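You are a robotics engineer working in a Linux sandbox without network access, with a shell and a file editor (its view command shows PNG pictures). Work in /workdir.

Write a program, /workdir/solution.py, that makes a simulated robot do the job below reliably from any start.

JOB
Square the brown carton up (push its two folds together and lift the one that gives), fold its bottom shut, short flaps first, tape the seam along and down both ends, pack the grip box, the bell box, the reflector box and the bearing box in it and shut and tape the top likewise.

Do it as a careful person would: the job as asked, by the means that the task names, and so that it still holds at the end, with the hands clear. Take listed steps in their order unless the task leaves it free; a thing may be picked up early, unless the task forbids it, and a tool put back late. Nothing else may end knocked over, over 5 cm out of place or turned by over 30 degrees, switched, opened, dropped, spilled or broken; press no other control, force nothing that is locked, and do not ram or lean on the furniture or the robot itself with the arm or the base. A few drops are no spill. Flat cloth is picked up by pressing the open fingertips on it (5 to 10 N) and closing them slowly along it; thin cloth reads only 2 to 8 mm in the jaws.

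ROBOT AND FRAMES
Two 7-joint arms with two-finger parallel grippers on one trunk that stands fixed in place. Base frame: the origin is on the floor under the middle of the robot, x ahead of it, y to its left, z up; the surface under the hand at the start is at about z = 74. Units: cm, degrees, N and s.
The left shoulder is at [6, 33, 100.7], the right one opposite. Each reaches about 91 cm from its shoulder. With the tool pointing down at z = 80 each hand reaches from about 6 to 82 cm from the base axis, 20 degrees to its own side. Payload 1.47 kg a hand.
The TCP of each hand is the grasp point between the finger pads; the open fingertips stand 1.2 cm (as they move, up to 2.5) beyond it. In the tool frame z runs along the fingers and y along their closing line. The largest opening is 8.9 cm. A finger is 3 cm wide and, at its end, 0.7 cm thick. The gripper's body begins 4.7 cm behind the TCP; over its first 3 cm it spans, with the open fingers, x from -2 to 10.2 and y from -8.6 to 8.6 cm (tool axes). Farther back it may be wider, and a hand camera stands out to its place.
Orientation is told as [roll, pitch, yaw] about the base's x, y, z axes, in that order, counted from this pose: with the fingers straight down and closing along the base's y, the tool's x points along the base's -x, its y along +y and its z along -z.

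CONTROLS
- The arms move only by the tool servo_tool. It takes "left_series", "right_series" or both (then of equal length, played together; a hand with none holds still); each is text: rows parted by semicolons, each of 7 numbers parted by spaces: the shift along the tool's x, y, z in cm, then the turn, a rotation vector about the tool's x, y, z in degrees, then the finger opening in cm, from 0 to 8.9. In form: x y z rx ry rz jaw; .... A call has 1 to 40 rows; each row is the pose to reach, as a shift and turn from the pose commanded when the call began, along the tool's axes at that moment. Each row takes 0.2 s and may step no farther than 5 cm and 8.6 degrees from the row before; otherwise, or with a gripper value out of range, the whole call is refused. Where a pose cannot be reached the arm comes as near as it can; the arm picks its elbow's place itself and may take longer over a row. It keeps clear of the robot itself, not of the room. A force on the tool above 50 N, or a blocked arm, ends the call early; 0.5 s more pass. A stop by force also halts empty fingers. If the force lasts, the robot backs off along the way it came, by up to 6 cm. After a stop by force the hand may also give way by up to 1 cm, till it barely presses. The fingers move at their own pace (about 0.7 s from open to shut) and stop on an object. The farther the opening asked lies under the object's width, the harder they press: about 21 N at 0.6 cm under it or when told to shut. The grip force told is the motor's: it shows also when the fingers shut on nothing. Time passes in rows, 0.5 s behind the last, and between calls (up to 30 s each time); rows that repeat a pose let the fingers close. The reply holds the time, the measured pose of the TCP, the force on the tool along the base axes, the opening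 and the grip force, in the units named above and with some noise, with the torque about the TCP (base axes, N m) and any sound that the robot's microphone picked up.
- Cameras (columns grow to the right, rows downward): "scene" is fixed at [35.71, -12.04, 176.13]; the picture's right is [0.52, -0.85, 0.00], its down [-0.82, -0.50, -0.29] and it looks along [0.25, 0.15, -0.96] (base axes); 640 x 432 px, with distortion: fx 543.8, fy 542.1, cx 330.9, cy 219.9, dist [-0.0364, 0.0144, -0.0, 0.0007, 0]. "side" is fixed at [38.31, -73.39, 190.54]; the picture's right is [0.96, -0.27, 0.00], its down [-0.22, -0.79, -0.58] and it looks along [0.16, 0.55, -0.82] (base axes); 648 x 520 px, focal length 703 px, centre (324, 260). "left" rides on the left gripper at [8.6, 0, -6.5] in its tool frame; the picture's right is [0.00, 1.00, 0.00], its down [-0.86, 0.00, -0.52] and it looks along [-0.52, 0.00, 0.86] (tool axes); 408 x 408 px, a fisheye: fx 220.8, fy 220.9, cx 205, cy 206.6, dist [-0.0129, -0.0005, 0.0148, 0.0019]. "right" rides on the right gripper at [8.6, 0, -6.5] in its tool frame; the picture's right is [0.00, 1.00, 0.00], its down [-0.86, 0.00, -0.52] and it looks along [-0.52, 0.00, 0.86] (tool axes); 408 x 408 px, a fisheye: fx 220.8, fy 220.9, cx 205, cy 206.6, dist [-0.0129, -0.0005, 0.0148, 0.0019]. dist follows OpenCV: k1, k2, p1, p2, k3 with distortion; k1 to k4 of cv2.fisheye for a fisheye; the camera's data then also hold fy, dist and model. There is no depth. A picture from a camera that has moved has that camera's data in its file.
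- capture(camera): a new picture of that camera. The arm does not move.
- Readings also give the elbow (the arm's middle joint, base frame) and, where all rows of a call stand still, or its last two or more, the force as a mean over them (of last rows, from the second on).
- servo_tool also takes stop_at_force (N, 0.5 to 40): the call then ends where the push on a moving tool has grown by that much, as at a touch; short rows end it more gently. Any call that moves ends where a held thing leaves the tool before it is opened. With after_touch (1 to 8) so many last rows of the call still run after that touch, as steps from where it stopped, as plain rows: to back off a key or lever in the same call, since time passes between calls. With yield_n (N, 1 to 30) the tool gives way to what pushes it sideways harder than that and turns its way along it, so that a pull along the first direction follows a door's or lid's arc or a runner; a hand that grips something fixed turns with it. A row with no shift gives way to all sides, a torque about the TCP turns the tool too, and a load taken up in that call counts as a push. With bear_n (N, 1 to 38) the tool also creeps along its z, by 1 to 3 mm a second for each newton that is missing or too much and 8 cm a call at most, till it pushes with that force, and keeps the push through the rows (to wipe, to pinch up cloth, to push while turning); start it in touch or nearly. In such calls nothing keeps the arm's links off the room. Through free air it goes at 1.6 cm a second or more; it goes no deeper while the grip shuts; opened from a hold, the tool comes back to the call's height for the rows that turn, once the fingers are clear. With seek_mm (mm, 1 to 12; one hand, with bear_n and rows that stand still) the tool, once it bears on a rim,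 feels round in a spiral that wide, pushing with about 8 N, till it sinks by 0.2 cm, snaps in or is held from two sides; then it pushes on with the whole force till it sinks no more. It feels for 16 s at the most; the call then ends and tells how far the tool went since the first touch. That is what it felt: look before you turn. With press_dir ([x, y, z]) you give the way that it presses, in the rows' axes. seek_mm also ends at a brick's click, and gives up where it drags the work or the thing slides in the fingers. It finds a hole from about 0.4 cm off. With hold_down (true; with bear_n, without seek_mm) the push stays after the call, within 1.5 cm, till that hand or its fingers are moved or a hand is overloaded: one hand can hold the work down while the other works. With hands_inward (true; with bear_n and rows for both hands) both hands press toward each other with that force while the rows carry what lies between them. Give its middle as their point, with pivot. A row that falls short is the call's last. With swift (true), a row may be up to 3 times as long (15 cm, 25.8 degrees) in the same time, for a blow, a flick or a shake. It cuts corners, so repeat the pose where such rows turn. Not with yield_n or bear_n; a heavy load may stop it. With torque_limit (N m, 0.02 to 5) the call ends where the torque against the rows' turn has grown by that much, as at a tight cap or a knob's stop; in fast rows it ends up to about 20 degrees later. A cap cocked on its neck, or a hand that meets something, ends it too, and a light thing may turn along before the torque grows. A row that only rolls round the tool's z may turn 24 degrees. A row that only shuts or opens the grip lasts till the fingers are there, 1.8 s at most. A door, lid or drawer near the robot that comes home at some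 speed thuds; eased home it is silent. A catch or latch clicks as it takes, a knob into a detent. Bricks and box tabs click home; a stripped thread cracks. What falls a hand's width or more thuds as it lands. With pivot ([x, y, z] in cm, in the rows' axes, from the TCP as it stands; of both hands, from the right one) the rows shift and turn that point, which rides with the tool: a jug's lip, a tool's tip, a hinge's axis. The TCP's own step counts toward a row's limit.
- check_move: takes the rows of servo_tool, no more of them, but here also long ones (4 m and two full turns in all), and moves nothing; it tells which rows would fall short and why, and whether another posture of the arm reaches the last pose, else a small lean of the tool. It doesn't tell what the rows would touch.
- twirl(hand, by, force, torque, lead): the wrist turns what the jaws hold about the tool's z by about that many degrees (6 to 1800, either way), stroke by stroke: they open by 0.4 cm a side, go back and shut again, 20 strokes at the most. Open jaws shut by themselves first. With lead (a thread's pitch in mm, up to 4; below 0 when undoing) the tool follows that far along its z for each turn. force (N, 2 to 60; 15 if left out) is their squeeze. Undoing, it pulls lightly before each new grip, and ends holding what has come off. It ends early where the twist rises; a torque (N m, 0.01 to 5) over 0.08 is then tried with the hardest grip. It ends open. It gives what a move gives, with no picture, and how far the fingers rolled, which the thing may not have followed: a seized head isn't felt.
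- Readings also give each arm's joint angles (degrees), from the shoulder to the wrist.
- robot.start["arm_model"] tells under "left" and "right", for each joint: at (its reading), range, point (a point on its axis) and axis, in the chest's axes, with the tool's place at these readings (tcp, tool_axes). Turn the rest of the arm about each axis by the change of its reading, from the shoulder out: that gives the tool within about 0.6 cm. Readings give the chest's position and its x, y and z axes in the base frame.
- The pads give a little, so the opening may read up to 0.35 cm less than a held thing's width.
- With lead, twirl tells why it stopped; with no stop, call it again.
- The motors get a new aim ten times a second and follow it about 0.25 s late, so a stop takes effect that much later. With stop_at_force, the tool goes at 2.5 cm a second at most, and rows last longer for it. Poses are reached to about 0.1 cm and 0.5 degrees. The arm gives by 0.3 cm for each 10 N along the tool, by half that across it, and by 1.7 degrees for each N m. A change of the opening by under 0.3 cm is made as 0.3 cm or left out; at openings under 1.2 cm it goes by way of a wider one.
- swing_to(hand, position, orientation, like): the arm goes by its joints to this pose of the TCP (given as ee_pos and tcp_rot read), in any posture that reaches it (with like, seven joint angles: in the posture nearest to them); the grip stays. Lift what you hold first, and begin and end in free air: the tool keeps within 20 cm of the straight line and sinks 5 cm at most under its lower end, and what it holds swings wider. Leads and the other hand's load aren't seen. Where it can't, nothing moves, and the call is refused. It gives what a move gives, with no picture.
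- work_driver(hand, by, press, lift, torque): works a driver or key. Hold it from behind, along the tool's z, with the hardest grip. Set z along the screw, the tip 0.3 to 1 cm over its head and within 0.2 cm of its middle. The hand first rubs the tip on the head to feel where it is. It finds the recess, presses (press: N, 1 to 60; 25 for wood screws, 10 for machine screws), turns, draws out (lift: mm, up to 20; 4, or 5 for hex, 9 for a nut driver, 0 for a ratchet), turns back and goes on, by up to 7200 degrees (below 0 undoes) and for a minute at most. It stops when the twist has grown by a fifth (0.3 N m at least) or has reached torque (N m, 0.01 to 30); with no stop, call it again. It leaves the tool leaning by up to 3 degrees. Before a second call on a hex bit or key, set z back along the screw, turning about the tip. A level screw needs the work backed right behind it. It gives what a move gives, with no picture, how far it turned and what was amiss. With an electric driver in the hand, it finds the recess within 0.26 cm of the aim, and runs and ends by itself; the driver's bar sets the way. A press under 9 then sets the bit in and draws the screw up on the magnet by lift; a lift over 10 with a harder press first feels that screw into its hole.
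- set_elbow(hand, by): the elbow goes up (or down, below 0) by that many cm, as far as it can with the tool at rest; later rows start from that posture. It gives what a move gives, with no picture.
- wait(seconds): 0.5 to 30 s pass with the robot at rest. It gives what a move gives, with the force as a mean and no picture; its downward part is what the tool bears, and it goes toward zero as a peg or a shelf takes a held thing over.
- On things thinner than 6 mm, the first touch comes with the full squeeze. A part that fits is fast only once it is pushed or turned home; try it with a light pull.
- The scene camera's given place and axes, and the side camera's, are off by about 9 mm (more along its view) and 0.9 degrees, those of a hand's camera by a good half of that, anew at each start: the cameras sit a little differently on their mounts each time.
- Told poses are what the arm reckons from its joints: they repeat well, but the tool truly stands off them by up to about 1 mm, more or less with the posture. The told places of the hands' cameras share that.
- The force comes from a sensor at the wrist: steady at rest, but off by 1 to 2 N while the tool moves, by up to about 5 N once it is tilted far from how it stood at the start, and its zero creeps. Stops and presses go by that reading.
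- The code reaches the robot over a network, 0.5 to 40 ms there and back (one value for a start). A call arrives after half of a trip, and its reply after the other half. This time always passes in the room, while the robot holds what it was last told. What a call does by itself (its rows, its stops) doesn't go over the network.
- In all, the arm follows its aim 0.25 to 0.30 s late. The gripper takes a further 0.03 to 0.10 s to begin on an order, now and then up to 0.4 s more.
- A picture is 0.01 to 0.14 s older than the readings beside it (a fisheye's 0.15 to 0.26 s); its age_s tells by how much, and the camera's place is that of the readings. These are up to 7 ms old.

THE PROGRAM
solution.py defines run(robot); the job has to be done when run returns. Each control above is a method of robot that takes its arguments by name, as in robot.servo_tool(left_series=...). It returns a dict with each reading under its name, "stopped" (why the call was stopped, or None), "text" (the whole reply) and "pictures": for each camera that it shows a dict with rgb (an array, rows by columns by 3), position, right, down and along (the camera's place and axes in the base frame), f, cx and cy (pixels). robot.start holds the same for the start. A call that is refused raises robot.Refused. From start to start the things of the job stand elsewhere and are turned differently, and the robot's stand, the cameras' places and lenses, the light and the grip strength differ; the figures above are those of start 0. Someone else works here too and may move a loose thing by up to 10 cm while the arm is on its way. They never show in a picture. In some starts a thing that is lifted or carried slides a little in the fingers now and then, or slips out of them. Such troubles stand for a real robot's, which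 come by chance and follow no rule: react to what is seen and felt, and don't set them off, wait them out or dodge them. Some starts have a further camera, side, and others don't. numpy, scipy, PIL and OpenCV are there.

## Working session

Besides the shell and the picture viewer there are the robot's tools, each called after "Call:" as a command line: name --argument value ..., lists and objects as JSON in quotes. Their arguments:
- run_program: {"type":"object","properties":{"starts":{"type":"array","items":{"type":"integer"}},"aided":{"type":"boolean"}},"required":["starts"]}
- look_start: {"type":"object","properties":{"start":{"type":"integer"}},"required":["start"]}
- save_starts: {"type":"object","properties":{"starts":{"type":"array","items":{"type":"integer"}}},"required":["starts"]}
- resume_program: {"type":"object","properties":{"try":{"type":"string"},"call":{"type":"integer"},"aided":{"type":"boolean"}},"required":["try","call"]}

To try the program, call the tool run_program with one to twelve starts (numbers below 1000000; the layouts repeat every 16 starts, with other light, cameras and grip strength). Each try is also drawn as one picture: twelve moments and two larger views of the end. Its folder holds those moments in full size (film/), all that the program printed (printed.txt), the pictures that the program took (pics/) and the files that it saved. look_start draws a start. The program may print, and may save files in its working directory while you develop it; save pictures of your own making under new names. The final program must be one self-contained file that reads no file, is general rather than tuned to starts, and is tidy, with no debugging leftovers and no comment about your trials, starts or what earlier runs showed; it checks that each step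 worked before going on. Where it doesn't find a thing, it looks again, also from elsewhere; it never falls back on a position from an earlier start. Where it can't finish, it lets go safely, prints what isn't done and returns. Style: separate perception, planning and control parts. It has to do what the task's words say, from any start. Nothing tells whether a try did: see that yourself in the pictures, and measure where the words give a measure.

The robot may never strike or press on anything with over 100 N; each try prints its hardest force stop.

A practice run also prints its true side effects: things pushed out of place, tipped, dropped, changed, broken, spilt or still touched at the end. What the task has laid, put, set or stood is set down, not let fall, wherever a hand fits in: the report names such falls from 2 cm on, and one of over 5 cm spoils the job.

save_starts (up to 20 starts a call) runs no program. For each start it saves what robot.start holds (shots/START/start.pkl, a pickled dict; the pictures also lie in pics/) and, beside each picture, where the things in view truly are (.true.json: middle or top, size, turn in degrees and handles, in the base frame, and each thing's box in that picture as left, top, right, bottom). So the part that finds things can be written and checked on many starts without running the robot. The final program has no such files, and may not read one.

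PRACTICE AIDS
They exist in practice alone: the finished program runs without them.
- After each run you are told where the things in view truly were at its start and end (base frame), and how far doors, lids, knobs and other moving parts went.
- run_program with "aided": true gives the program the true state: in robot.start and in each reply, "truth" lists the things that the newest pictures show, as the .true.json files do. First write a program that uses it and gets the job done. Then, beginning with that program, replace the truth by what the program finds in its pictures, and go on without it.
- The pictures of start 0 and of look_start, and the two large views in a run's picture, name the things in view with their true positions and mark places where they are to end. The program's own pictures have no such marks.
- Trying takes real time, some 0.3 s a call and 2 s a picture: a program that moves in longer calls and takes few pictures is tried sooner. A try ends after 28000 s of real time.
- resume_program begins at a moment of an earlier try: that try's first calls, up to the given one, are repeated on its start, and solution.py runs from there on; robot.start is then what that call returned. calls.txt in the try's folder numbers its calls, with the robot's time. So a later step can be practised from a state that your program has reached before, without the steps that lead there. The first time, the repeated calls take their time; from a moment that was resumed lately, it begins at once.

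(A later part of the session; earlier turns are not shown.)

Call:
resume_program --try "063_start96" --call 266 --aided true

```text
start 96: the program ran to its end; ended at 782 s after 102 calls; force stops 0; side effects: none; picture: runs/066_start96/film.png
truly, at the start (base frame, cm): brown carton middle [63.5, -15.2, 74.2], turned -87.0 degrees; grip box middle [62.0, 15.3, 75.9], turned 177.0 degrees; brown carton inside top [59.3, -15.4, 81.3], turned -87.0 degrees; bell box middle [62.7, 28.3, 76.4], turned 177.0 degrees; reflector box middle [53.4, 28.8, 75.7], turned 177.0 degrees; bearing box middle [52.8, 16.3, 75.9], turned 177.0 degrees; brown carton back bottom flap middle [55.9, -29.6, 75.1], turned to 0.0 degrees (shut 90.0, open 0.0); brown carton front bottom flap middle [55.2, -15.6, 74.2], turned to 0.0 degrees (shut 90.0, open 0.0); brown carton right bottom flap middle [56.4, -32.6, 74.4], turned to -0.0 degrees (shut 90.0, open 0.0); brown carton left bottom flap middle [55.4, -12.6, 74.8], turned to 0.0 degrees (shut 90.0, open 0.0); black spares tray middle [57.8, 21.1, 74.7], turned 177.0 degrees; brown carton back wall middle [64.2, -29.2, 75.1], turned to 178.0 degrees (shut 90.0, open 0.0); brown carton left wall middle [63.4, -12.2, 74.8], turned to 2.0 degrees (shut 90.0, open 0.0); brown carton back top flap middle [72.6, -28.8, 75.1], turned to 0.0 degrees (shut 90.0, open 0.0); red tape gun middle [62.0, -46.3, 76.9], turned 7.0 degrees; brown carton right top flap middle [72.4, -31.8, 74.4], turned to -0.0 degrees (shut 90.0, open 0.0)
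truly, at the end (base frame, cm): brown carton middle [57.0, -19.5, 85.9], turned 18.0 degrees; grip box middle [62.0, 15.3, 75.9], turned 177.0 degrees; brown carton inside top [54.8, -12.7, 90.1], turned 18.0 degrees; bell box middle [62.7, 28.3, 76.4], turned 177.0 degrees; reflector box middle [53.4, 28.8, 75.7], turned 177.0 degrees; bearing box middle [52.8, 16.3, 75.9], turned 177.0 degrees; brown carton left bottom flap middle [48.7, -14.7, 90.3], turned to 90.1 degrees (shut 90.0, open 0.0); brown carton front bottom flap middle [55.9, -16.1, 90.7], turned to 90.3 degrees (shut 90.0, open 0.0); brown carton left wall middle [45.3, -15.8, 85.9], turned to 88.7 degrees (shut 90.0, open 0.0); red tape gun middle [62.0, -46.4, 76.9], turned 8.0 degrees; brown carton back bottom flap middle [54.0, -9.2, 90.7], turned to 90.3 degrees (shut 90.0, open 0.0); brown carton right bottom flap middle [61.2, -10.5, 90.1], turned to 93.6 degrees (shut 90.0, open 0.0); brown carton front top flap middle [57.0, -19.5, 77.5], turned to 0.3 degrees (shut 90.0, open 0.0); brown carton left top flap middle [45.3, -15.8, 77.9], turned to 0.0 degrees (shut 90.0, open 0.0); brown carton back wall middle [52.9, -5.8, 85.9], turned to 91.3 degrees (shut 90.0, open 0.0); black spares tray middle [57.8, 21.1, 74.7], turned 177.0 degrees
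truly, parts that move: brown carton back bottom flap turns from 90 (shut) to 0 (open) degrees: 0 at the start, 0 to 90.3 on the way, 90.3 at the end; brown carton front bottom flap turns from 90 (shut) to 0 (open) degrees: 0 at the start, 0 to 90.3 on the way, 90.3 at the end; brown carton right bottom flap turns from 90 (shut) to 0 (open) degrees: -0 at the start, -0 to 93.6 on the way, 93.6 at the end; brown carton left bottom flap turns from 90 (shut) to 0 (open) degrees: 0 at the start, 0 to 90.1 on the way, 90.1 at the end; brown carton back wall turns from 90 (shut) to 0 (open) degrees: 178 at the start, 91.3 to 178 on the way, 91.3 at the end; brown carton left wall turns from 90 (shut) to 0 (open) degrees: 2 at the start, 2 to 88.7 on the way, 88.7 at the end; brown carton back top flap turns from 90 (shut) to 0 (open) degrees: 0 at the start, 0 to 0.9 on the way, 0.9 at the end; brown carton right top flap turns from 90 (shut) to 0 (open) degrees: -0 at the start, -0 to -0 on the way, -0 at the end
The carton is packed and taped.
```

```bash
cd /workdir; cat runs/066*/log.txt | cut -c1-200 | grep -v "^    press" | head -70
```

```text
  find tape gun [ 55.6 -50.8   8.    0. ] 0.98 119 TRUE [55.3, -50.8, 76.9] 8.0 tilt 0
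  costs [0.9 0.2] chose 1 5.5
    POSTURE right ([-51, -37, 26, 133, 22, 73, -42], [-66, 48, 7, 150, -58, -85, -106], 0.0, 10.4, 0.0, -0.0, 5.37)
    pinch 2.21
=== 6 tape the bottom: call 282 clock 606.8 cpu 1
  carton
     [ 55.  -12.7 198.   91.5  83.5  85.5] 0.96 237
     TRUE [54.8, -12.7, 90.1] 18.0 bbf=90 btf=1 bw=91 fbf=90 ftf=0 lbf=90 ltf=0 lw=89 rbf=94 rw=89
  find tape gun [ 51.6 -61.7  67.7   2. ] 0.6 59 TRUE [51.6, -61.5, 77.2] 67.0 tilt 90
  cover 1.0
  find tape gun [ 51.6 -61.6  68.1   2. ] 0.81 73 TRUE [51.6, -61.5, 77.2] 67.0 tilt 90
  costs [0.  0.1 0.2 0.3] chose 0 0.0
    pinch 3.39
  carton
     [ 55.  -12.7 198.1  91.5  83.6  85.4] 0.93 229
     TRUE [54.8, -12.7, 90.1] 18.0 bbf=90 btf=1 bw=91 fbf=90 ftf=0 lbf=90 ltf=0 lw=89 rbf=94 rtf=-0 rw=89
  find tape gun [  53.6  -42.5 -151.5    2. ] 0.41 50 TRUE [52.6, -43.3, 77.2] 29.0 tilt 90
  find tape gun [ 52.9 -43.   28.8   2. ] 0.71 103 TRUE [52.6, -43.3, 77.2] 29.0 tilt 90
  cover 1.0
  find tape gun [ 52.5 -43.3  30.    2. ] 0.43 50 TRUE [52.6, -43.3, 77.2] 29.0 tilt 90
  find tape gun [ 52.8 -43.   28.8   2. ] 0.7 102 TRUE [52.6, -43.3, 77.2] 29.0 tilt 90
  costs [14.1  0.9  0.2  0.3] chose 2 0.2
    pinch 3.39
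  carton
     [ 55.  -12.7 198.   91.5  83.6  85.2] 0.97 240
     TRUE [54.8, -12.7, 90.1] 18.0 bbf=90 btf=1 bw=91 fbf=90 ftf=0 lbf=90 ltf=0 lw=89 rbf=94 rtf=-0 rw=89
  find tape gun [ 53.2 -52.9  16.3   0. ] 0.96 122 TRUE [52.9, -52.9, 76.9] 16.0 tilt 0
  cover 1.0
  find tape gun [ 53.2 -52.9  16.1   0. ] 0.96 157 TRUE [52.9, -52.9, 76.9] 16.0 tilt 0
  costs [0.  0.1 0.2 0.3] chose 1 0.1
    pinch 2.21
  carton
     [ 55.  -12.7 198.1  91.6  83.3  85.3] 0.97 238
     TRUE [54.8, -12.7, 90.1] 18.0 bbf=90 btf=1 bw=91 fbf=90 ftf=0 lbf=90 ltf=0 lw=89 rbf=94 rtf=-0 rw=89
  find tape gun [ 53.2 -49.4   7.9   0. ] 0.96 128 TRUE [52.9, -49.3, 76.9] 8.0 tilt 0
  cover 1.0
The carton is packed and taped.
```

```bash
cd /workdir; ls dev dev/src; wc -l dev/src/*; grep -n "ON_EDGE" -r dev/src | head -20
```

```text
dev:
F.sh
camlib.py
e1.py
e10.py
e11.py
e12.py
e13.py
e14.py
e15.py
e16.py
e17.py
e2.py
e3.py
e4.py
e5.py
e6.py
e7.py
e8.py
e9.py
ed.py
ex.py
final_A.py
final_B.py
kin.py
lib0.py
mk.sh
mk2.sh
mk3.py
mkstate.py
mont.py
off1.py
off2.py
pj.py
pv.py
shares.py
shots.py
src
src_ctx11
src_ctx12a
src_ctx13a
src_ctx4
src_ctx5
src_ctx6
src_ctx7
src_ctx9
st.py
tp.py

dev/src:
a_geo.py
b_model.py
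c_see.py
d_kin.py
e_plan.py
f_rig.py
g_eyes.py
h_gun.py
i_job.py
s1.py
s2.py
z_dev.py
   118 dev/src/a_geo.py
   200 dev/src/b_model.py
   418 dev/src/c_see.py
   110 dev/src/d_kin.py
   736 dev/src/e_plan.py
   166 dev/src/f_rig.py
   106 dev/src/g_eyes.py
   131 dev/src/h_gun.py
   453 dev/src/i_job.py
    25 dev/src/s1.py
    15 dev/src/s2.py
   121 dev/src/z_dev.py
  2599 total
dev/src/e_plan.py:300:            for grasp in handle_grasps(ON_EDGE)]
dev/src/b_model.py:181:ON_EDGE = Lie([block(vec(0.5, 0, 3.4), rot(Y, -21) @ X, Y, (6.5, 1.2, 1.1))],
dev/src/b_model.py:184:LIES = HUB_UP, HUB_DOWN, ON_EDGE
```

```bash
cd /workdir; cat dev/src/b_model.py; cat dev/src/h_gun.py
```

```text
# ======================================================================================
# Geometry: the things, as sets of blocks
# ======================================================================================

TABLE = 74.0
CARD = 0.35
LONG, SHORT = 20.0, 14.0
LONG_HINGE, SHORT_HINGE = 4.85, 4.45
FLAP = 7.0
FOLD = (LONG + SHORT) / 2

Block = namedtuple('Block', 'centre axes half')
Tint = namedtuple('Tint', 'hue spread saturation headroom', defaults=[1.0])


class Spot(namedtuple('Spot', 'x y yaw')):
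    """Where a thing lies on the table; its own frame has its origin on the floor under it."""

    @property
    def centre(self):
        return vec(self.x, self.y, 0)

    def point(self, local):
        return self.centre + local @ rot(Z, self.yaw).T

    def pose(self, local):
        return Pose(self.point(local.p), rot(Z, self.yaw) @ local.R, local.jaw)

    def facing(self, yaw, period=180):
        """The same spot of a symmetric thing, with the yaw that is nearest to the given one."""
        return self._replace(yaw=yaw + wrap(self.yaw - yaw, period))

    def toward(self, other, share):
        return Spot(*(np.add(self, share * np.subtract(other, self))))

    def apart(self, other):
        """How far points 10 cm from the middle of a thing move from this spot to the other."""
        return np.linalg.norm(self.centre - other.centre) + 10 * abs(math.radians(self.yaw - other.yaw))


HERE = Spot(0, 0, 0)


def block(centre, x, y, half):
    return Block(centre, np.column_stack([x, y, np.cross(x, y)]), vec(*half))


def carton_blocks(corner, upper=(0, 0, 0, 0), lower=(0, 0, 0, 0)):
    """The carton as a tube along z with its long walls along x, one corner opened to the given angle.

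    upper and lower are the angles of the flaps at its two ends, going round from the short wall at +x.
    """
    slant = vec(-cos(corner), sin(corner), 0) * SHORT
    corners = [k * LONG / 2 * X + m * slant / 2 for k, m in ((1, -1), (1, 1), (-1, 1), (-1, -1))]
    blocks = []
    for i, start in enumerate(corners):
        wall = corners[(i + 1) % 4] - start
        along, length = unit(wall), np.linalg.norm(wall)
        out = np.cross(along, Z)
        middle = start + wall / 2 + out * CARD / 2
        hinge = LONG_HINGE if i % 2 else SHORT_HINGE
        blocks.append(block(middle, along, Z, (length / 2, hinge, CARD / 2)))
        for up, angle in ((Z, upper[i]), (-Z, lower[i])):
            way = up * cos(angle) - out * sin(angle)
            blocks.append(block(middle + up * hinge + way * FLAP / 2, along, way,
                                (length / 2 - 0.25, FLAP / 2, CARD / 2)))
    return blocks


def placed(blocks, R, shift):
    return [Block(R @ b.centre + shift, R @ b.axes, b.half) for b in blocks]


def rest_height(blocks, R):
    """How high the blocks' origin is when they rest on the table, turned by R."""
    return TABLE - min(R[2] @ b.centre - np.abs(R[2] @ b.axes) @ b.half for b in blocks)


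def rectangle(length, width, count=9):
    """Points on the table round a rectangle about the origin."""
    ks = np.linspace(-0.5, 0.5, count)
    return np.array([(length * i, width * j, TABLE) for i in ks for j in ks if 0.5 in (abs(i), abs(j))])


def on_table(points, spots):
    """Where the points of each spot's frame lie, seen from above, as complex numbers."""
    return spots[:, :2] @ [[1], [1j]] + np.exp(1j * np.radians(spots[:, 2:])) * (points[:, :2] @ [1, 1j])


class Carton(namedtuple('Carton', 'x y yaw corner right_flap left_flap short_flaps lower_flaps attitude')):
    """The carton as it rests on the table: its spot, the angles of its corner and flaps, and which way up it is.

    The two long flaps and the short flaps named are those at its upper end.
    """

    @property
    def spot(self):
        return Spot(*self[:3])

    @property
    def middle(self):
        return wall_middle(self.lower_flaps > 0)

    @property
    def is_flared(self):
        return self.lower_flaps > 0 and self.short_flaps == 0 and max(self.left_flap, self.right_flap) < -45

    def at(self, spot):
        return self._replace(**spot._asdict())

    def facing(self, yaw):
        """The same carton, with its frame turned end for end if that brings it nearer to this yaw."""
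        turned_round = self._replace(right_flap=self.left_flap, left_flap=self.right_flap)
        return (self if abs(wrap(self.yaw - yaw)) < 90 else turned_round).at(self.spot.facing(yaw))

    def with_flaps(self, short, long):
        return self._replace(short_flaps=short, right_flap=long, left_flap=long)

    def blocks(self):
        upper = self.short_flaps, self.right_flap, self.short_flaps, self.left_flap
        blocks, R = carton_blocks(self.corner, upper, (self.lower_flaps,) * 4), rot(Z, self.yaw) @ self.attitude
        return placed(blocks, R, vec(self.x, self.y, rest_height(blocks, R)))

    def shape(self, *values):
        """Its blocks with other values in its first fields."""
        return Carton(*values, *self[len(values):]).blocks()


LYING, STANDING, ON_END = rot(X, 90), np.eye(3), rot(-Y, 90)
FLAT_CARTON = Carton(0, 0, 90, 2, 0, 0, 0, 0, LYING)


def wall_middle(closed_below):
    """The height of the walls' middle for a carton that stands on its shut bottom or on its open flaps."""
    return TABLE + LONG_HINGE + (CARD / 2 + 0.1 if closed_below else FLAP + 0.05)


def top_of(middle):
    """The height of the shut flaps over walls with this middle."""
    return middle + LONG_HINGE + 0.25


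def box_blocks(x, y, yaw, *size, floor):
    return [Block(vec(x, y, floor + size[2] / 2), rot(Z, yaw), vec(*size) / 2)]


def gap_beside(thing, points):
    """How near the points come to an upright block, seen from above."""
    return (np.abs((points - thing.centre) @ thing.axes) - thing.half)[:, :2].max(1).min()


HUB, HUB_RADIUS, ROLL_RADIUS = vec(13.0, 2.6, 5.2), 3.7, 5.35
ROLLER, ROLLER_RADIUS = vec(23.1, -3.3, 2.9), 1.2
HANDLE_END, HANDLE_WIDTH, GUN_HEIGHT = vec(7.1, 0, 4.1), 2.2, 5.8


class Lie(namedtuple('Lie', 'red_parts discs handle top')):
    """A way in which the tape gun can rest, in a frame with its origin under the handle and x toward the roller.

    It gives the red parts in view, discs that cover the footprint, a place to grip and a place to press on.
    """

    def blocks(self, x, y, yaw):
        return placed(self.red_parts, rot(Z, yaw), vec(x, y, TABLE))

    def outline(self):
        return np.array([vec(x, y, TABLE) + r * heading(a) for x, y, r in self.discs for a in range(0, 360, 45)])


HUB_UP = Lie([block(vec(0.6, 0, 2.9), X, Y, (6.5, 1.1, 1.2)),
              *[block(HUB - 0.2 * Z, heading(a), heading(a + 90), (HUB_RADIUS, HUB_RADIUS / 5, 0.2))
                for a in np.arange(8) * 22.5]],
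             [*[(x, 0, 1.4) for x in range(-5, 8, 2)], (*HUB[:2], ROLL_RADIUS), (7.5, 3, 1.8), (20, -1.2, 2),
              (*ROLLER[:2], 1.5)],
             vec(2.6, 0, TABLE + 3.1), vec(*HUB[:2], TABLE + GUN_HEIGHT))
HUB_DOWN = Lie([block(vec(-0.4, 0, 2.1), X, Y, (5.5, 1.1, 1.2)), block(vec(HUB[0], -4.4, 5.2), X, Y, (3, 0.4, 0.1)),
                block(vec(HUB[0], -5.05, 5.2), X, Y, (1.9, 1.05, 0.1))],
               [(x, -y, r) for x, y, r in HUB_UP.discs], HUB_UP.handle, vec(HUB[0], -2, TABLE + GUN_HEIGHT))
ON_EDGE = Lie([block(vec(0.5, 0, 3.4), rot(Y, -21) @ X, Y, (6.5, 1.2, 1.1))],
              [*[(x, 0, 1.4) for x in range(-5, 8, 2)], *[(x, 0, 3.2) for x in range(9, 21, 2)]],
              vec(2.4, 0, TABLE + 4.3), None)
LIES = HUB_UP, HUB_DOWN, ON_EDGE

CARTON_TINT = Tint(31, 5, (0.27, 0.6), 1.35)
GUN_TINT, GLARING_GUN_TINT = Tint(3, 11, (0.35, 1.0)), Tint(3, 11, (0.12, 1.0))


class Box(namedtuple('Box', 'name size tint')):
    def attitudes(self):
        """Its length, width and height as it stands, and then as it lies on its other faces."""
        return list(dict.fromkeys((*np.delete(self.size, up), self.size[up]) for up in (2, 1, 0)))


BOXES = (Box('grip box', vec(10.4, 4.8, 3.0), Tint(104, 38, (0.17, 1.0))),
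         Box('bell box', vec(5.4, 5.4, 4.0), Tint(214, 14, (0.25, 1.0))),
         Box('reflector box', vec(6.6, 4.4, 2.6), Tint(26, 10, (0.5, 1.0), 1.15)),
         Box('bearing box', vec(4.6, 4.6, 3.0), Tint(53, 15, (0.33, 1.0))))
TRAY, TRAY_FLOOR, CARTON_FLOOR = vec(28, 21), TABLE + 0.4, TABLE + 2 * CARD


# ======================================================================================
# Control: the tape gun
# ======================================================================================

class TapeGun:
    """Takes the tape gun with the right hand, rolls it along a track and lays it down where it was."""

    STICKS_AT = 4.4

    def __init__(self, arms, eyes, plan):
        self.arms, self.eyes, self.plan = arms, eyes, plan
        self.slip, self.way_back = np.zeros(4), []
        self.zeros, self.pitch, self.shift = {}, FIRST_PITCH, np.zeros(3)
        self.ends_taped = set()

    @property
    def is_held(self):
        return self.arms.aim['right'].jaw == 0 and -0.6 < self.arms.width('right') - HANDLE_WIDTH < 1.5

    def gauge(self, leeway=0.0):
        """Measures how the gun lies between the pads; a slide of less than leeway is passed over."""
        if self.is_held:
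            with contextlib.suppress(Failed):
                slip = slip_fit(self.eyes.picture('right'), self.arms.pose('right'), GRASP) * [1, 0, 1, 1]
                print('  slip', np.round(slip, 2), DEV.gun(self.arms))  #DEV
                if np.abs((slip - self.slip) * [1, 1, 0.5, 0.15]).max() >= leeway:
                    self.slip = slip

    def check_hold(self, leeway=0.0):
        self.gauge(leeway)
        if not self.is_held:
            raise Failed('the tape gun has slipped out of the hand')
        if abs(self.slip[0]) > 1.6 or abs(self.slip[3]) > 10:
            raise Failed('the tape gun slides between the fingers')

    def move(self, poses, stride=2.0, twist=5.0, **options):
        """Moves the hand so that the gun comes where it would with no slip at these poses."""
        return self.arms.move(stride, twist, right=[slipped(pose, self.slip) for pose in poses], **options)

    def take(self):
        self.arms.move(**self.plan['near'])
        self.arms.feel_in(self.plan['down'])
        self.arms.grip(right=0.0)
        if not self.is_held:
            raise Failed('the handle is not between the fingers')
        self.way_back = self.plan['away']['right']
        self.move(self.plan['tip']['right'] + self.way_back, rest=2)
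        self.check_hold()

    def back_off(self):
        """Takes the roller off the carton, first the way that it is pushed and then up."""
        if self.is_held and self.zeros:
            load = level(self._load())
            off = shifted(self.arms.aim['right'], 2.5 * load / max(np.linalg.norm(load), 4))
            self.arms.move(1.5, right=[off, shifted(off, (12 + self.slip[0]) * Z)])

    def put_back(self):
        """Goes back the way it came, lays the gun down and lets go, even if a move on that way ends early."""
        for pose in self.way_back:
            if self.is_held:
                with contextlib.suppress(Failed):
                    self.move([pose], 3.0, 7.0, rest=2)
                self.gauge()
        if self.is_held and self.way_back:
            with contextlib.suppress(Failed):
                self.lay_down()
        if self.arms.aim['right'].jaw == 0:
            self.arms.grip(right=5.0)
        self.arms.move(1.5, right=shifted(self.arms.aim['right'], -12 * self.arms.aim['right'].R[:, 2]))

    def lay_down(self):
        """Sets the roller on the table and tips the gun down; if it is met too early, this begins higher up."""
        poses = self.plan['tip']['right'][::-1]
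        for rise in (0, 2, 5, 9):
            rises = np.linspace(rise, rise / 6, len(poses))
            if not self.move([shifted(pose, up * Z) for pose, up in zip(poses, rises)], 1.0, rest=2, touch=14):
                break
        print('  laid', rise, self.arms.load('right'))  #DEV

    def weigh(self, poses, pitches):
        """Reads the force in free air at each pitch, since the sensor's zero changes with it."""
        self.way_back = poses[:1] + self.way_back
        for pose, pitch in zip(poses, pitches):
            self.move([pose], rest=4)
            self.zeros[pitch] = self.arms.force('right')

    def _load(self):
        pitches = sorted(self.zeros)
        return self.arms.force('right') - [np.interp(self.pitch, pitches, part)
                                           for part in zip(*map(self.zeros.get, pitches))]

    def glide(self, spot, stations, stride=0.3):
        """Moves through the stations with the push that each asks for, without feeling for it."""
        self.pitch = stations[-1].pitch
        self.move([spot.pose(roller_pose(centre + self.shift - roller_give(pitch) @ normal * push, pitch))
                   for centre, normal, pitch, push in stations], stride, 3.0, rest=3)

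    def bear_on(self, spot, station):
        """Goes to a station and bears on the carton there; where the roller is held back by an edge, it climbs."""
        normal = station.normal
        for _ in range(8):
            self.glide(spot, [station], 0.7)
            load = self._load() @ rot(Z, spot.yaw)
            felt, drag = max(load @ normal, np.linalg.norm(load[::2]) - 1.2), load @ np.cross(normal, Y)
            print('    roll', np.round(station.centre[::2], 1), round(station.pitch), 'F', np.round(load, 1), 'n %.1f' % felt, 'shift', np.round(self.shift[::2], 2), 'w', self.arms.width('right'), self.arms.sounds.count('rip'), 'L', np.round(self.arms.load('left'), 1), DEV.roller(self, spot))  #DEV
            if np.abs(self.shift).max() > 2 or np.linalg.norm(load) > 16 or not self.is_held:
                raise Failed('the roller does not meet the carton where it should')
            if drag > 3.5 and normal[2] > 0.5:
                self.shift += 0.2 * Z
                continue
            lack = np.clip(station.push - felt, -3, 3)
            self.shift -= normal * 0.7 * lack * (normal @ roller_give(station.pitch) @ normal)
            if felt > self.STICKS_AT:
                return
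        raise Failed('the roller does not press on the carton')

    def roll(self, spot, stations):
        """Rolls through the stations, going on from each only when the roller presses hard enough there.

        An end of the carton counts as taped when tape is heard to come off the roll there.
        """
        self.shift += 0.3 * level(stations[0].normal)
        for station in stations:
            heard = self.arms.sounds.count('rip')
            self.check_hold(0.45)
            self.bear_on(spot, station)
            if abs(station.normal[0]) == 1 and self.arms.sounds.count('rip') > heard:
                self.ends_taped.add(station.normal[0])
        self.shift *= Z
```

```bash
cd /workdir; cat dev/src/i_job.py
```

```text
# ======================================================================================
# The job
# ======================================================================================

# The middles of the parts of the table that are searched first; nothing is done before a thing is seen.
CARTON_AREA, GUN_AREA, BOX_AREA = Spot(60, -15, 90), Spot(55, -45, 0), Spot(62, 15, 0)


class Job:
    """The steps of the job. Each is repeated, after a new look at the carton, until its test holds."""

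    def __init__(self, robot):
        self.arms = Arms(robot)
        self.eyes = Eyes(self.arms)
        self.bench = self.planner = self.carton = self.work_spot = self.gun_home = None
        self.guesses, self.pictures = (), ()
        self.spots, self.handled, self.inside = {}, [], {}
        self.slides, self.openings = 0, itertools.cycle(((-0.1, 32), (-0.15, 34), (0.05, 34), (-0.35, 34)))
        self.ends_taped = {'bottom': set(), 'top': set()}

    def steps(self):
        """Each step as its name, its test, its action and how often it may be tried."""
        def folded(carton):
            return min(carton.left_flap, carton.right_flap) > 25

        def shutting(end):
            return [(f'fold the short {end} flaps', lambda carton: carton.short_flaps > 0, self.fold_short_flaps, 5),
                    (f'fold the long {end} flaps', folded, self.fold_long_flaps, 6),
                    (f'tape the {end}', lambda _: self.is_taped(end), lambda: self.tape(end), 12)]

        bottom, top = shutting('bottom'), shutting('top')
        return [('find the things', lambda carton: carton is not None, self.survey, 3),
                ('square the carton up', lambda carton: carton.corner > 82, self.square_up, 12),
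                ('stand the carton up', lambda carton: carton.attitude is STANDING, self.stand_up, 3),
                bottom[0], ('turn the carton lengthwise', self.is_at_work_spot, self.move_to_work_spot, 4), *bottom[1:],
                ('turn the carton over', lambda carton: carton.lower_flaps > 0, self.turn_over, 7),
                ('spread the top flaps', lambda carton: carton.is_flared, self.flare, 5),
                *[(f'pack the {box.name}', lambda _, box=box: self.is_packed(box), lambda box=box: self.pack(box), 8)
                  for box in BOXES],
                *top]

    def run(self):
        """Takes the steps in their order; whatever ends the job, the hands are cleared and what is left is told."""
        steps = self.steps()
        for n, (name, *step) in enumerate(steps):
            if DEV.skip(self, n, name): continue  #DEV
            try:
                self.achieve(name, *step)
            except Exception as why:
                if not isinstance(why, Failed): traceback.print_exc()  #DEV
                print(f'Stopped: {why}. Not done: {", ".join(name for name, *_ in steps[n:])}.')
                break
        else:
            print('The carton is packed and taped.')
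        self.arms.withdraw()

    def achieve(self, name, test, action, tries):
        """Tries the action till the test holds; a carton that has strayed from its work spot is brought back first."""
        for attempt in range(tries):
            if test(self.observe()):
                return
            strayed = self.work_spot and not self.gun_home and self.carton.spot.apart(self.work_spot) > 5
            try:
                (self.move_to_work_spot if strayed and attempt % 3 < 2 else action)()
            except Failed as why:
                print(f'Trying to {name}: {why}.')
                DEV.failed(self)  #DEV
                self.arms.withdraw()
        if not test(self.observe()):
            raise Failed(f'could not {name}')

    def observe(self):
        """The carton; it is looked for anew after each action that may have changed it, and so is the gun."""
        if self.guesses:
            self.carton, self.pictures = self.eyes.find_carton(self.guesses)
            if self.carton.is_flared and self.handled:
                self.inside = self.eyes.look_inside(self.carton, self.handled)
            self.guesses = ()
        if self.gun_home:
            spot, lie = self.find_gun()
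            if lie is HUB_UP and spot.facing(self.gun_home.yaw, 360).apart(self.gun_home) < 3.5:
                self.gun_home = None
        return self.carton

    def approach(self, plan, *outcomes):
        """Brings the hands over the carton for a plan, after which it may be as in one of the outcomes."""
        self.guesses = (self.carton,)
        paths = paths_of(plan)
        self.arms.enter(paths)
        self.confirm_carton(paths)
        self.arms.tare(*paths)
        self.guesses = (*outcomes, self.carton)

    def confirm_carton(self, hands):
        return self.eyes.confirm(hands, self.carton.spot, lambda pictures: fit_carton(pictures, self.carton))

    def survey(self):
        """Finds the carton, the gun and the boxes, and maps what else stands on the table."""
        for pictures in self.eyes.overviews():
            fit = fit_carton(pictures, FLAT_CARTON.at(CARTON_AREA), 35, 90)
            print('  survey', fit)  #DEV
            if fit.is_sure(0.4):
                break
        else:
            raise Failed('the carton is not found')
        carton, pictures = self.eyes.calibrate(FLAT_CARTON.at(fit.spot.facing(90)), pictures)
        self.bench = Bench(pictures[:2], carton.spot)
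        self.planner = Planner(self.arms.models, self.bench)
        self.spots = {'tape gun': GUN_AREA, **{box.name: BOX_AREA for box in BOXES}}
        self.find_gun(pictures[1:2])
        for box in BOXES:
            self.find_box(box, pictures[:1] + pictures[2:5])
        self.bench.note_tray(np.median([self.spots[box.name] for box in BOXES], 0))
        self.carton = carton
        DEV.carton(carton, None, pictures[:2])  #DEV

    def locate(self, name, hand, fit_in, pictures):
        """Finds a thing in these pictures, if any are given, or else in new ones, and notes its spot."""
        fit = pictures and fit_in(pictures, 30)
        if fit: print('  survey', name, np.round(fit.values, 1), round(fit.share, 2), fit.count, DEV.true(name))  #DEV
        if not (fit and fit.is_sure(0.5)):
            fit = self.eyes.find(name, hand, self.spots[name], fit_in)
        self.spots[name] = fit.spot
        return fit

    def find_gun(self, pictures=()):
        """The gun's spot and how it lies; until it is handled, that is hub up."""
        near, lies = self.spots['tape gun'], LIES if self.gun_home else LIES[:1]
        fit = self.locate('tape gun', 'right', lambda shots, reach: fit_gun(shots, near, reach, 180, lies), pictures)
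        lie = lies[round(fit.values[3])]
        self.bench.note_gun(fit.spot, lie)
        return fit.spot, lie

    def find_box(self, box, pictures=()):
        """The box, with its size as it now lies, and its spot."""
        near = self.spots[box.name]
        fit = self.locate(box.name, 'left', lambda shots, reach: fit_box(shots, box, near, reach=reach), pictures)
        box = box._replace(size=fit.values[3:])
        self.bench.note_box(box, fit.spot)
        return box, fit.spot

    def square_up(self):
        """The next move toward a square carton: sliding it to where there is room, opening it or bending it further."""
        if self.carton.corner > 15:
            return self.overbend()
        goal = self.planner.opening_spot(self.carton.spot, 1.5 * 2 ** self.slides)
        return self.open_up(*next(self.openings)) if goal == self.carton.spot else self.slide(goal)

    def slide(self, goal):
        plan = self.planner.choose(slide_plans(self.carton.spot, goal), HERE)
        self.approach(plan, self.carton.at(goal))
        self.slides += 1
        self.drag(plan, 9)

    def drag(self, plan, force):
        """Presses the fingertips on a thing and slides it over the table."""
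        arms, hands = self.arms, list(plan['press'])
        arms.feel_in(plan['near'])
        arms.move(0.5, rest=3, **plan['press'])
        shifts = arms.press(force, dict.fromkeys(hands, -Z), 2.0, 0.035)
        lag = {hand: arms.lag(hand) for hand in hands}
        arms.move(0.8, rest=2, **offset(plan['slide'], shifts))
        print('    slid', arms.load('left'), arms.load('right'), *[arms.lag(h) - lag[h] for h in hands])  #DEV
        arms.move(0.3, rest=2, **{hand: shifted(arms.aim[hand], level(arms.lag(hand) - lag[hand])) for hand in hands})
        arms.move(1.5, **plan['away'])

    def open_up(self, rise, force):
        """Pushes the folds together with that force and lifts one; rise sets how high the fingers take it."""
        spot, arms = self.carton.spot, self.arms
        plan = self.planner.choose([opening_plan(rise)], spot)
        half_open = spot.point(X * (FOLD - OPENING_SHIFT - LONG / 2 - SHORT / 2 * cos(30)))
        self.approach(plan, self.carton._replace(x=half_open[0], y=half_open[1], corner=30))
        arms.move(**plan['near'])
        arms.feel_in(plan['down'], 9)
        arms.move(0.3, rest=3, **plan['push'])
        shifts = arms.press(force, {hand: -SIDE[hand] * heading(spot.yaw) for hand in HANDS}, 3.0)
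        squeeze = 1.0 + np.linalg.norm(shifts['left'] - shifts['right']) / 2
        arms.move(rest=2, **plan_at(spot, opening_plan(rise, squeeze))['give'])
        print('    gave', rise, force, arms.load('left'), arms.load('right'))  #DEV
        if np.linalg.norm(arms.load('right')) > 7.8:
            arms.move(**plan['undo'])
            arms.move(0.5, **plan['down'])
            raise Failed('the fold does not give')
        if np.linalg.norm(arms.load('right')) < 1.5:
            raise Failed('the fingers have slipped off the fold')
        arms.move(**plan['raise'])
        print('    raised', arms.load('left'), arms.load('right'))  #DEV
        arms.move(**plan['ease'])
        arms.move(**plan['away'])

    def overbend(self):
        """Bends the half open carton past square and holds it there, so that it stays square."""
        carton, arms = self.carton, self.arms
        fold = LONG / 2 + SHORT / 2 * cos(carton.corner)
        plan = self.planner.choose([overbend_plan(fold, carton.corner)], carton.spot)
        square = carton.spot.point(X * (fold - LONG / 2))
        self.approach(plan, carton._replace(x=square[0], y=square[1], corner=90))
        arms.move(**plan['near'])
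        arms.feel_in(plan['down'], 9)
        for stage in ('raise', 'leave', 'bend'):
            arms.move(1.5, **plan[stage])
            print('   ', stage, arms.load('left'), arms.load('right'))  #DEV
        arms.wait(15)
        arms.move(**plan['ease'])
        arms.move(**plan['away'])

    def squeeze(self, plans, spot, outcome):
        """Squeezes the carton between both hands, moves it and sets it down."""
        left, right = (self.planner.choose(options, spot) for options in plans)
        plan, arms = {name: left[name] | right[name] for name in left}, self.arms
        self.approach(plan, outcome)
        arms.feel_in(plan['near'])
        arms.move(0.4, rest=3, **plan['squeeze'])
        print('    squeeze', arms.load('left'), arms.load('right'))  #DEV
        if np.linalg.norm(arms.load('left') - arms.load('right')) < 4:
            arms.move(**plan['near'])
            raise Failed('the carton is not between the hands')
        arms.move(1.5, **plan['turn'])
        print('    turned', arms.load('left'), arms.load('right'))  #DEV
        arms.move(0.25, rest=1, **plan['lower'])
        arms.move(0.5, **plan['loose'])
        arms.move(**plan['away'])

    def stand_up(self):
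        self.squeeze(stand_up_plans(), self.carton.spot, self.carton._replace(attitude=STANDING, corner=90))

    def turn_over(self):
        """One of the two quarter turns that bring the taped end underneath."""
        carton = self.carton
        if carton.attitude is STANDING:
            outcome = carton.with_flaps(90, 90)._replace(attitude=ON_END)
        else:
            outcome = carton.with_flaps(0, 0)._replace(attitude=STANDING, lower_flaps=90)
        self.squeeze(flip_plans(carton.attitude), carton.spot, outcome)

    def bend_flaps(self, plans, outcome, hold, jam=None):
        """Bends two flaps, holds them there so that they take a set, and lets them come back."""
        plan, arms = self.planner.choose(plans, self.carton.spot), self.arms
        self.approach(plan, outcome)
        arms.feel_in(plan['near'])
        jammed = arms.move(rest=2, touch=jam, **plan['fold'])
        print('    folded', jammed, arms.load('left'), arms.load('right'))  #DEV
        if jammed:
            arms.move(1.0, **plan['near'])
            arms.move(**plan['over'])
            return False
        arms.wait(hold)
        arms.move(**plan['ease'])
        arms.move(**plan['away'])
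        return True

    def fold_short_flaps(self):
        self.bend_flaps(short_flap_plans(self.carton.middle), self.carton._replace(short_flaps=88), 20)

    def fold_long_flaps(self):
        carton = self.carton
        plans = long_flap_plans(carton.middle, min(carton.left_flap, carton.right_flap, 0))
        if not self.bend_flaps(plans, carton.with_flaps(88, 50), 15, jam=14):
            print('The long flaps catch on the short ones, which are bent down again.')
            self.observe()
            self.fold_short_flaps()

    def flare(self):
        self.bend_flaps(flare_plans(self.carton.middle), self.carton.with_flaps(0, -FLARE), 10)

    def is_at_work_spot(self, carton):
        return self.work_spot is not None and carton.spot.apart(self.work_spot) < 2.5

    def haul(self, plan):
        """Shuts the right hand on a thing, takes it along its path and lets it go."""
        arms = self.arms
        arms.feel_in(plan['down'])
        arms.grip(right=0.0)
        print('    pinch', arms.width('right'))  #DEV
        try:
            if arms.width('right') < 0.15:
                raise Failed('there is nothing between the fingers')
            if arms.move(1.0, 4, rest=2, touch=12, **plan['slide']):
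                raise Failed('something is in the way')
        finally:
            arms.grip(right=plan['down']['right'][0].jaw)
        arms.move(**plan['away'])

    def move_to_work_spot(self):
        """Brings the carton to the spot where it is taped and packed, by an open flap or else by its walls."""
        carton, planner = self.carton, self.planner
        self.work_spot = self.work_spot or planner.work_spot(carton.spot, self.spots)
        way = planner.way(carton.spot, self.work_spot, rectangle(LONG + 1, SHORT + 1), 3)
        if carton.right_flap < 10:
            plan = planner.choose(carton_haul_plans(carton, way), HERE)
            self.approach(plan, carton.at(self.work_spot))
            self.haul(plan)
        else:
            self.squeeze(carry_plans(carton, way), HERE, carton.at(self.work_spot))

    def return_gun(self):
        """Brings a gun that has strayed one move nearer to how it lay when it was taken."""
        spot, lie = self.find_gun()
        self.bench.note_carton(self.carton)
        try:
            plan, self.spots['tape gun'] = self.planner.gun_return(spot, lie, self.gun_home)
        finally:
            self.bench.forget('carton')
        self.guesses = (self.carton,)
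        self.arms.enter(paths_of(plan))
        self.arms.tare('right')
        return self.drag(plan, 12) if 'press' in plan else self.haul(plan)

    def is_taped(self, end):
        """Whether tape has run off the roll down both ends and is seen along the seam, and the gun is back."""
        if len(self.ends_taped[end]) == 2: print('  cover', seam_cover(self.pictures, self.carton)); DEV.ends(self)  #DEV
        return not self.gun_home and len(self.ends_taped[end]) == 2 and seam_cover(self.pictures, self.carton) > 0.85

    def tape(self, end):
        """Takes the gun, tapes the seam at the carton's upper end and lays the gun down again."""
        if self.gun_home:
            return self.return_gun()
        carton, planner, arms = self.carton, self.planner, self.arms
        spot, top = carton.spot, top_of(carton.middle)
        (gun_spot, _), plans = self.find_gun(), tape_plans(top)
        choice = planner.rank(plans, spot, held=HELD_GUN, ignore=['tape gun'])
        plan, last_pitch = plan_at(spot, plans[choice]), LAST_PITCHES[choice]
        taking = planner.taking(gun_spot, carton, plan)
        second_hold = planner.choose(second_hold_plans(top), spot)
        first_hold = planner.choose(first_hold_plans(top), spot, then=[second_hold])
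        self.guesses = (carton,)
        arms.park()
        arms.turn_for('left', paths_of(first_hold, second_hold)['left'])
        arms.enter(paths_of(taking, plan))
        self.eyes.confirm(['right'], gun_spot, lambda pictures: fit_gun(pictures, gun_spot), 360)
        arms.tare('right')
        gun, self.gun_home = TapeGun(arms, self.eyes, taking), gun_spot
        try:
            gun.take()
            arms.move(4.5, 8, rest=2, **first_hold['over'])
            self.confirm_carton(['left'])
            gun.weigh(plan['beside']['right'], (last_pitch, FIRST_PITCH))
            self.guesses = (carton.with_flaps(90, 90), carton)
            self.draw_tape(gun, plan, tape_track(top, last_pitch), first_hold, second_hold)
        except Failed:
            with contextlib.suppress(Failed):
                gun.back_off()
            arms.withdraw(['left'])
            raise
        finally:
            self.ends_taped[end] |= gun.ends_taped
            gun.put_back()

    def draw_tape(self, gun, plan, track, first_hold, second_hold):
        """Draws the gun along the track; the left hand holds the carton first ahead of it and then behind it."""
        spot, (first, seam, edge, last) = self.carton.spot, track
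        self.hold_down(first_hold)
        gun.check_hold()
        gun.move(plan['near']['right'])
        gun.roll(spot, first)
        self.let_up(first_hold)
        gun.roll(spot, seam)
        self.hold_down(second_hold)
        gun.glide(spot, edge)
        gun.roll(spot, last)
        gun.move(plan['away']['right'], 1.0)
        self.let_up(second_hold)

    def hold_down(self, plan):
        """The left hand presses both long flaps flat."""
        arms = self.arms
        arms.move(4.5, 8, rest=2, **plan['over'])
        arms.tare('left')
        arms.move(**plan['near'])
        if arms.move(0.5, rest=3, touch=30, **plan['press']):
            raise Failed('the long flaps do not go down')
        arms.press(15, {'left': -Z}, 1.5)

    def let_up(self, plan):
        self.arms.move(1.0, **plan['near'])
        self.arms.move(**plan['away'])
        self.arms.park(['left'])

    def is_packed(self, box):
        """Whether the box is seen in the carton, and at its end of it if it belongs there."""
        home = SLOTS[box.name].home
        return box.name in self.inside and (not home or self.inside[box.name].centre[0] / home > 0.9)

    def pack(self, box):
        return self.push(box) if box.name in self.inside else self.bring(box)

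    def bring(self, usual):
        """Picks a box up and sets it down in the carton; if that fails, it is set down where it was."""
        self.guesses = (self.carton,)
        arms, (box, spot) = self.arms, self.find_box(usual)
        pick, put = self.planner.packing(box, spot, self.inside.values(), self.carton)
        arms.enter(paths_of(pick, plan_at(self.carton.spot, put)))
        seen = self.eyes.confirm(['left'], spot, lambda pictures: fit_box(pictures, box, spot),
                                 90 if box.size[0] == box.size[1] else 180)
        pick = {name: offset(stage, {'left': seen.centre - spot.centre}) for name, stage in pick.items()}
        arms.move(**pick['near'])
        arms.feel_in(pick['down'])
        try:
            arms.grip(left=0.0)
            self.check_grip(box)
            self.handled += [usual] * all(other is not usual for other in self.handled)
            arms.move(2.0, **pick['lift'])
            self.check_grip(box)
            arms.move(rest=2, **plan_at(self.carton.spot, put)['above'])
            self.check_grip(box)
            put = plan_at(self.confirm_carton(['left']), put)
            self.lower(box, put)
        except Failed:
            if arms.width('left') > 1 and arms.pose('left').p[2] > TABLE + 12:
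                arms.move(left=pick['lift']['left'][::-1])
                arms.move(1.0, touch=4, left=shifted(pick['lift']['left'][0], -3.5 * Z))
            arms.grip(left=pick['down']['left'][0].jaw)
            raise
        arms.grip(left=put['rise']['left'][0].jaw)
        self.bench.forget(box.name)
        arms.move(1.0, **put['rise'])
        arms.move(2.0, **put['away'])

    def check_grip(self, box):
        print('    width', self.arms.width('left'))  #DEV
        if abs(self.arms.width('left') - box.size[1]) > 0.6:
            raise Failed('it is not between the fingers')

    def lower(self, box, put):
        """Lowers the held box till it is felt to stand on the carton's floor."""
        arms = self.arms
        try:
            arms.move(2.0, **put['inside'])
            arms.move(1.0, touch=4, **offset(put['set'], {'left': -0.8 * Z}))
            print('    set', arms.pose('left').p - put['set']['left'][0].p)  #DEV
            self.check_grip(box)
            if arms.pose('left').p[2] > put['set']['left'][0].p[2] + 1.9:
                raise Failed('it met something on its way down')
        except Failed:
            arms.move(2.0, **put['above'])
            raise

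    def push(self, box):
        """Pushes a box along the carton's floor to its end."""
        arms, plans = self.arms, push_plans(self.inside[box.name], SLOTS[box.name].home)
        plan = self.planner.choose(plans, self.carton.spot, ignore=self.bench.layers)
        self.approach(plan)
        arms.move(2.0, **plan['near'])
        arms.feel_in(plan['down'])
        arms.move(0.6, touch=6, **plan['push'])
        arms.move(1.5, **plan['away'])


def run(robot):
    DEV.begin(robot)  #DEV
    Job(robot).run()
```

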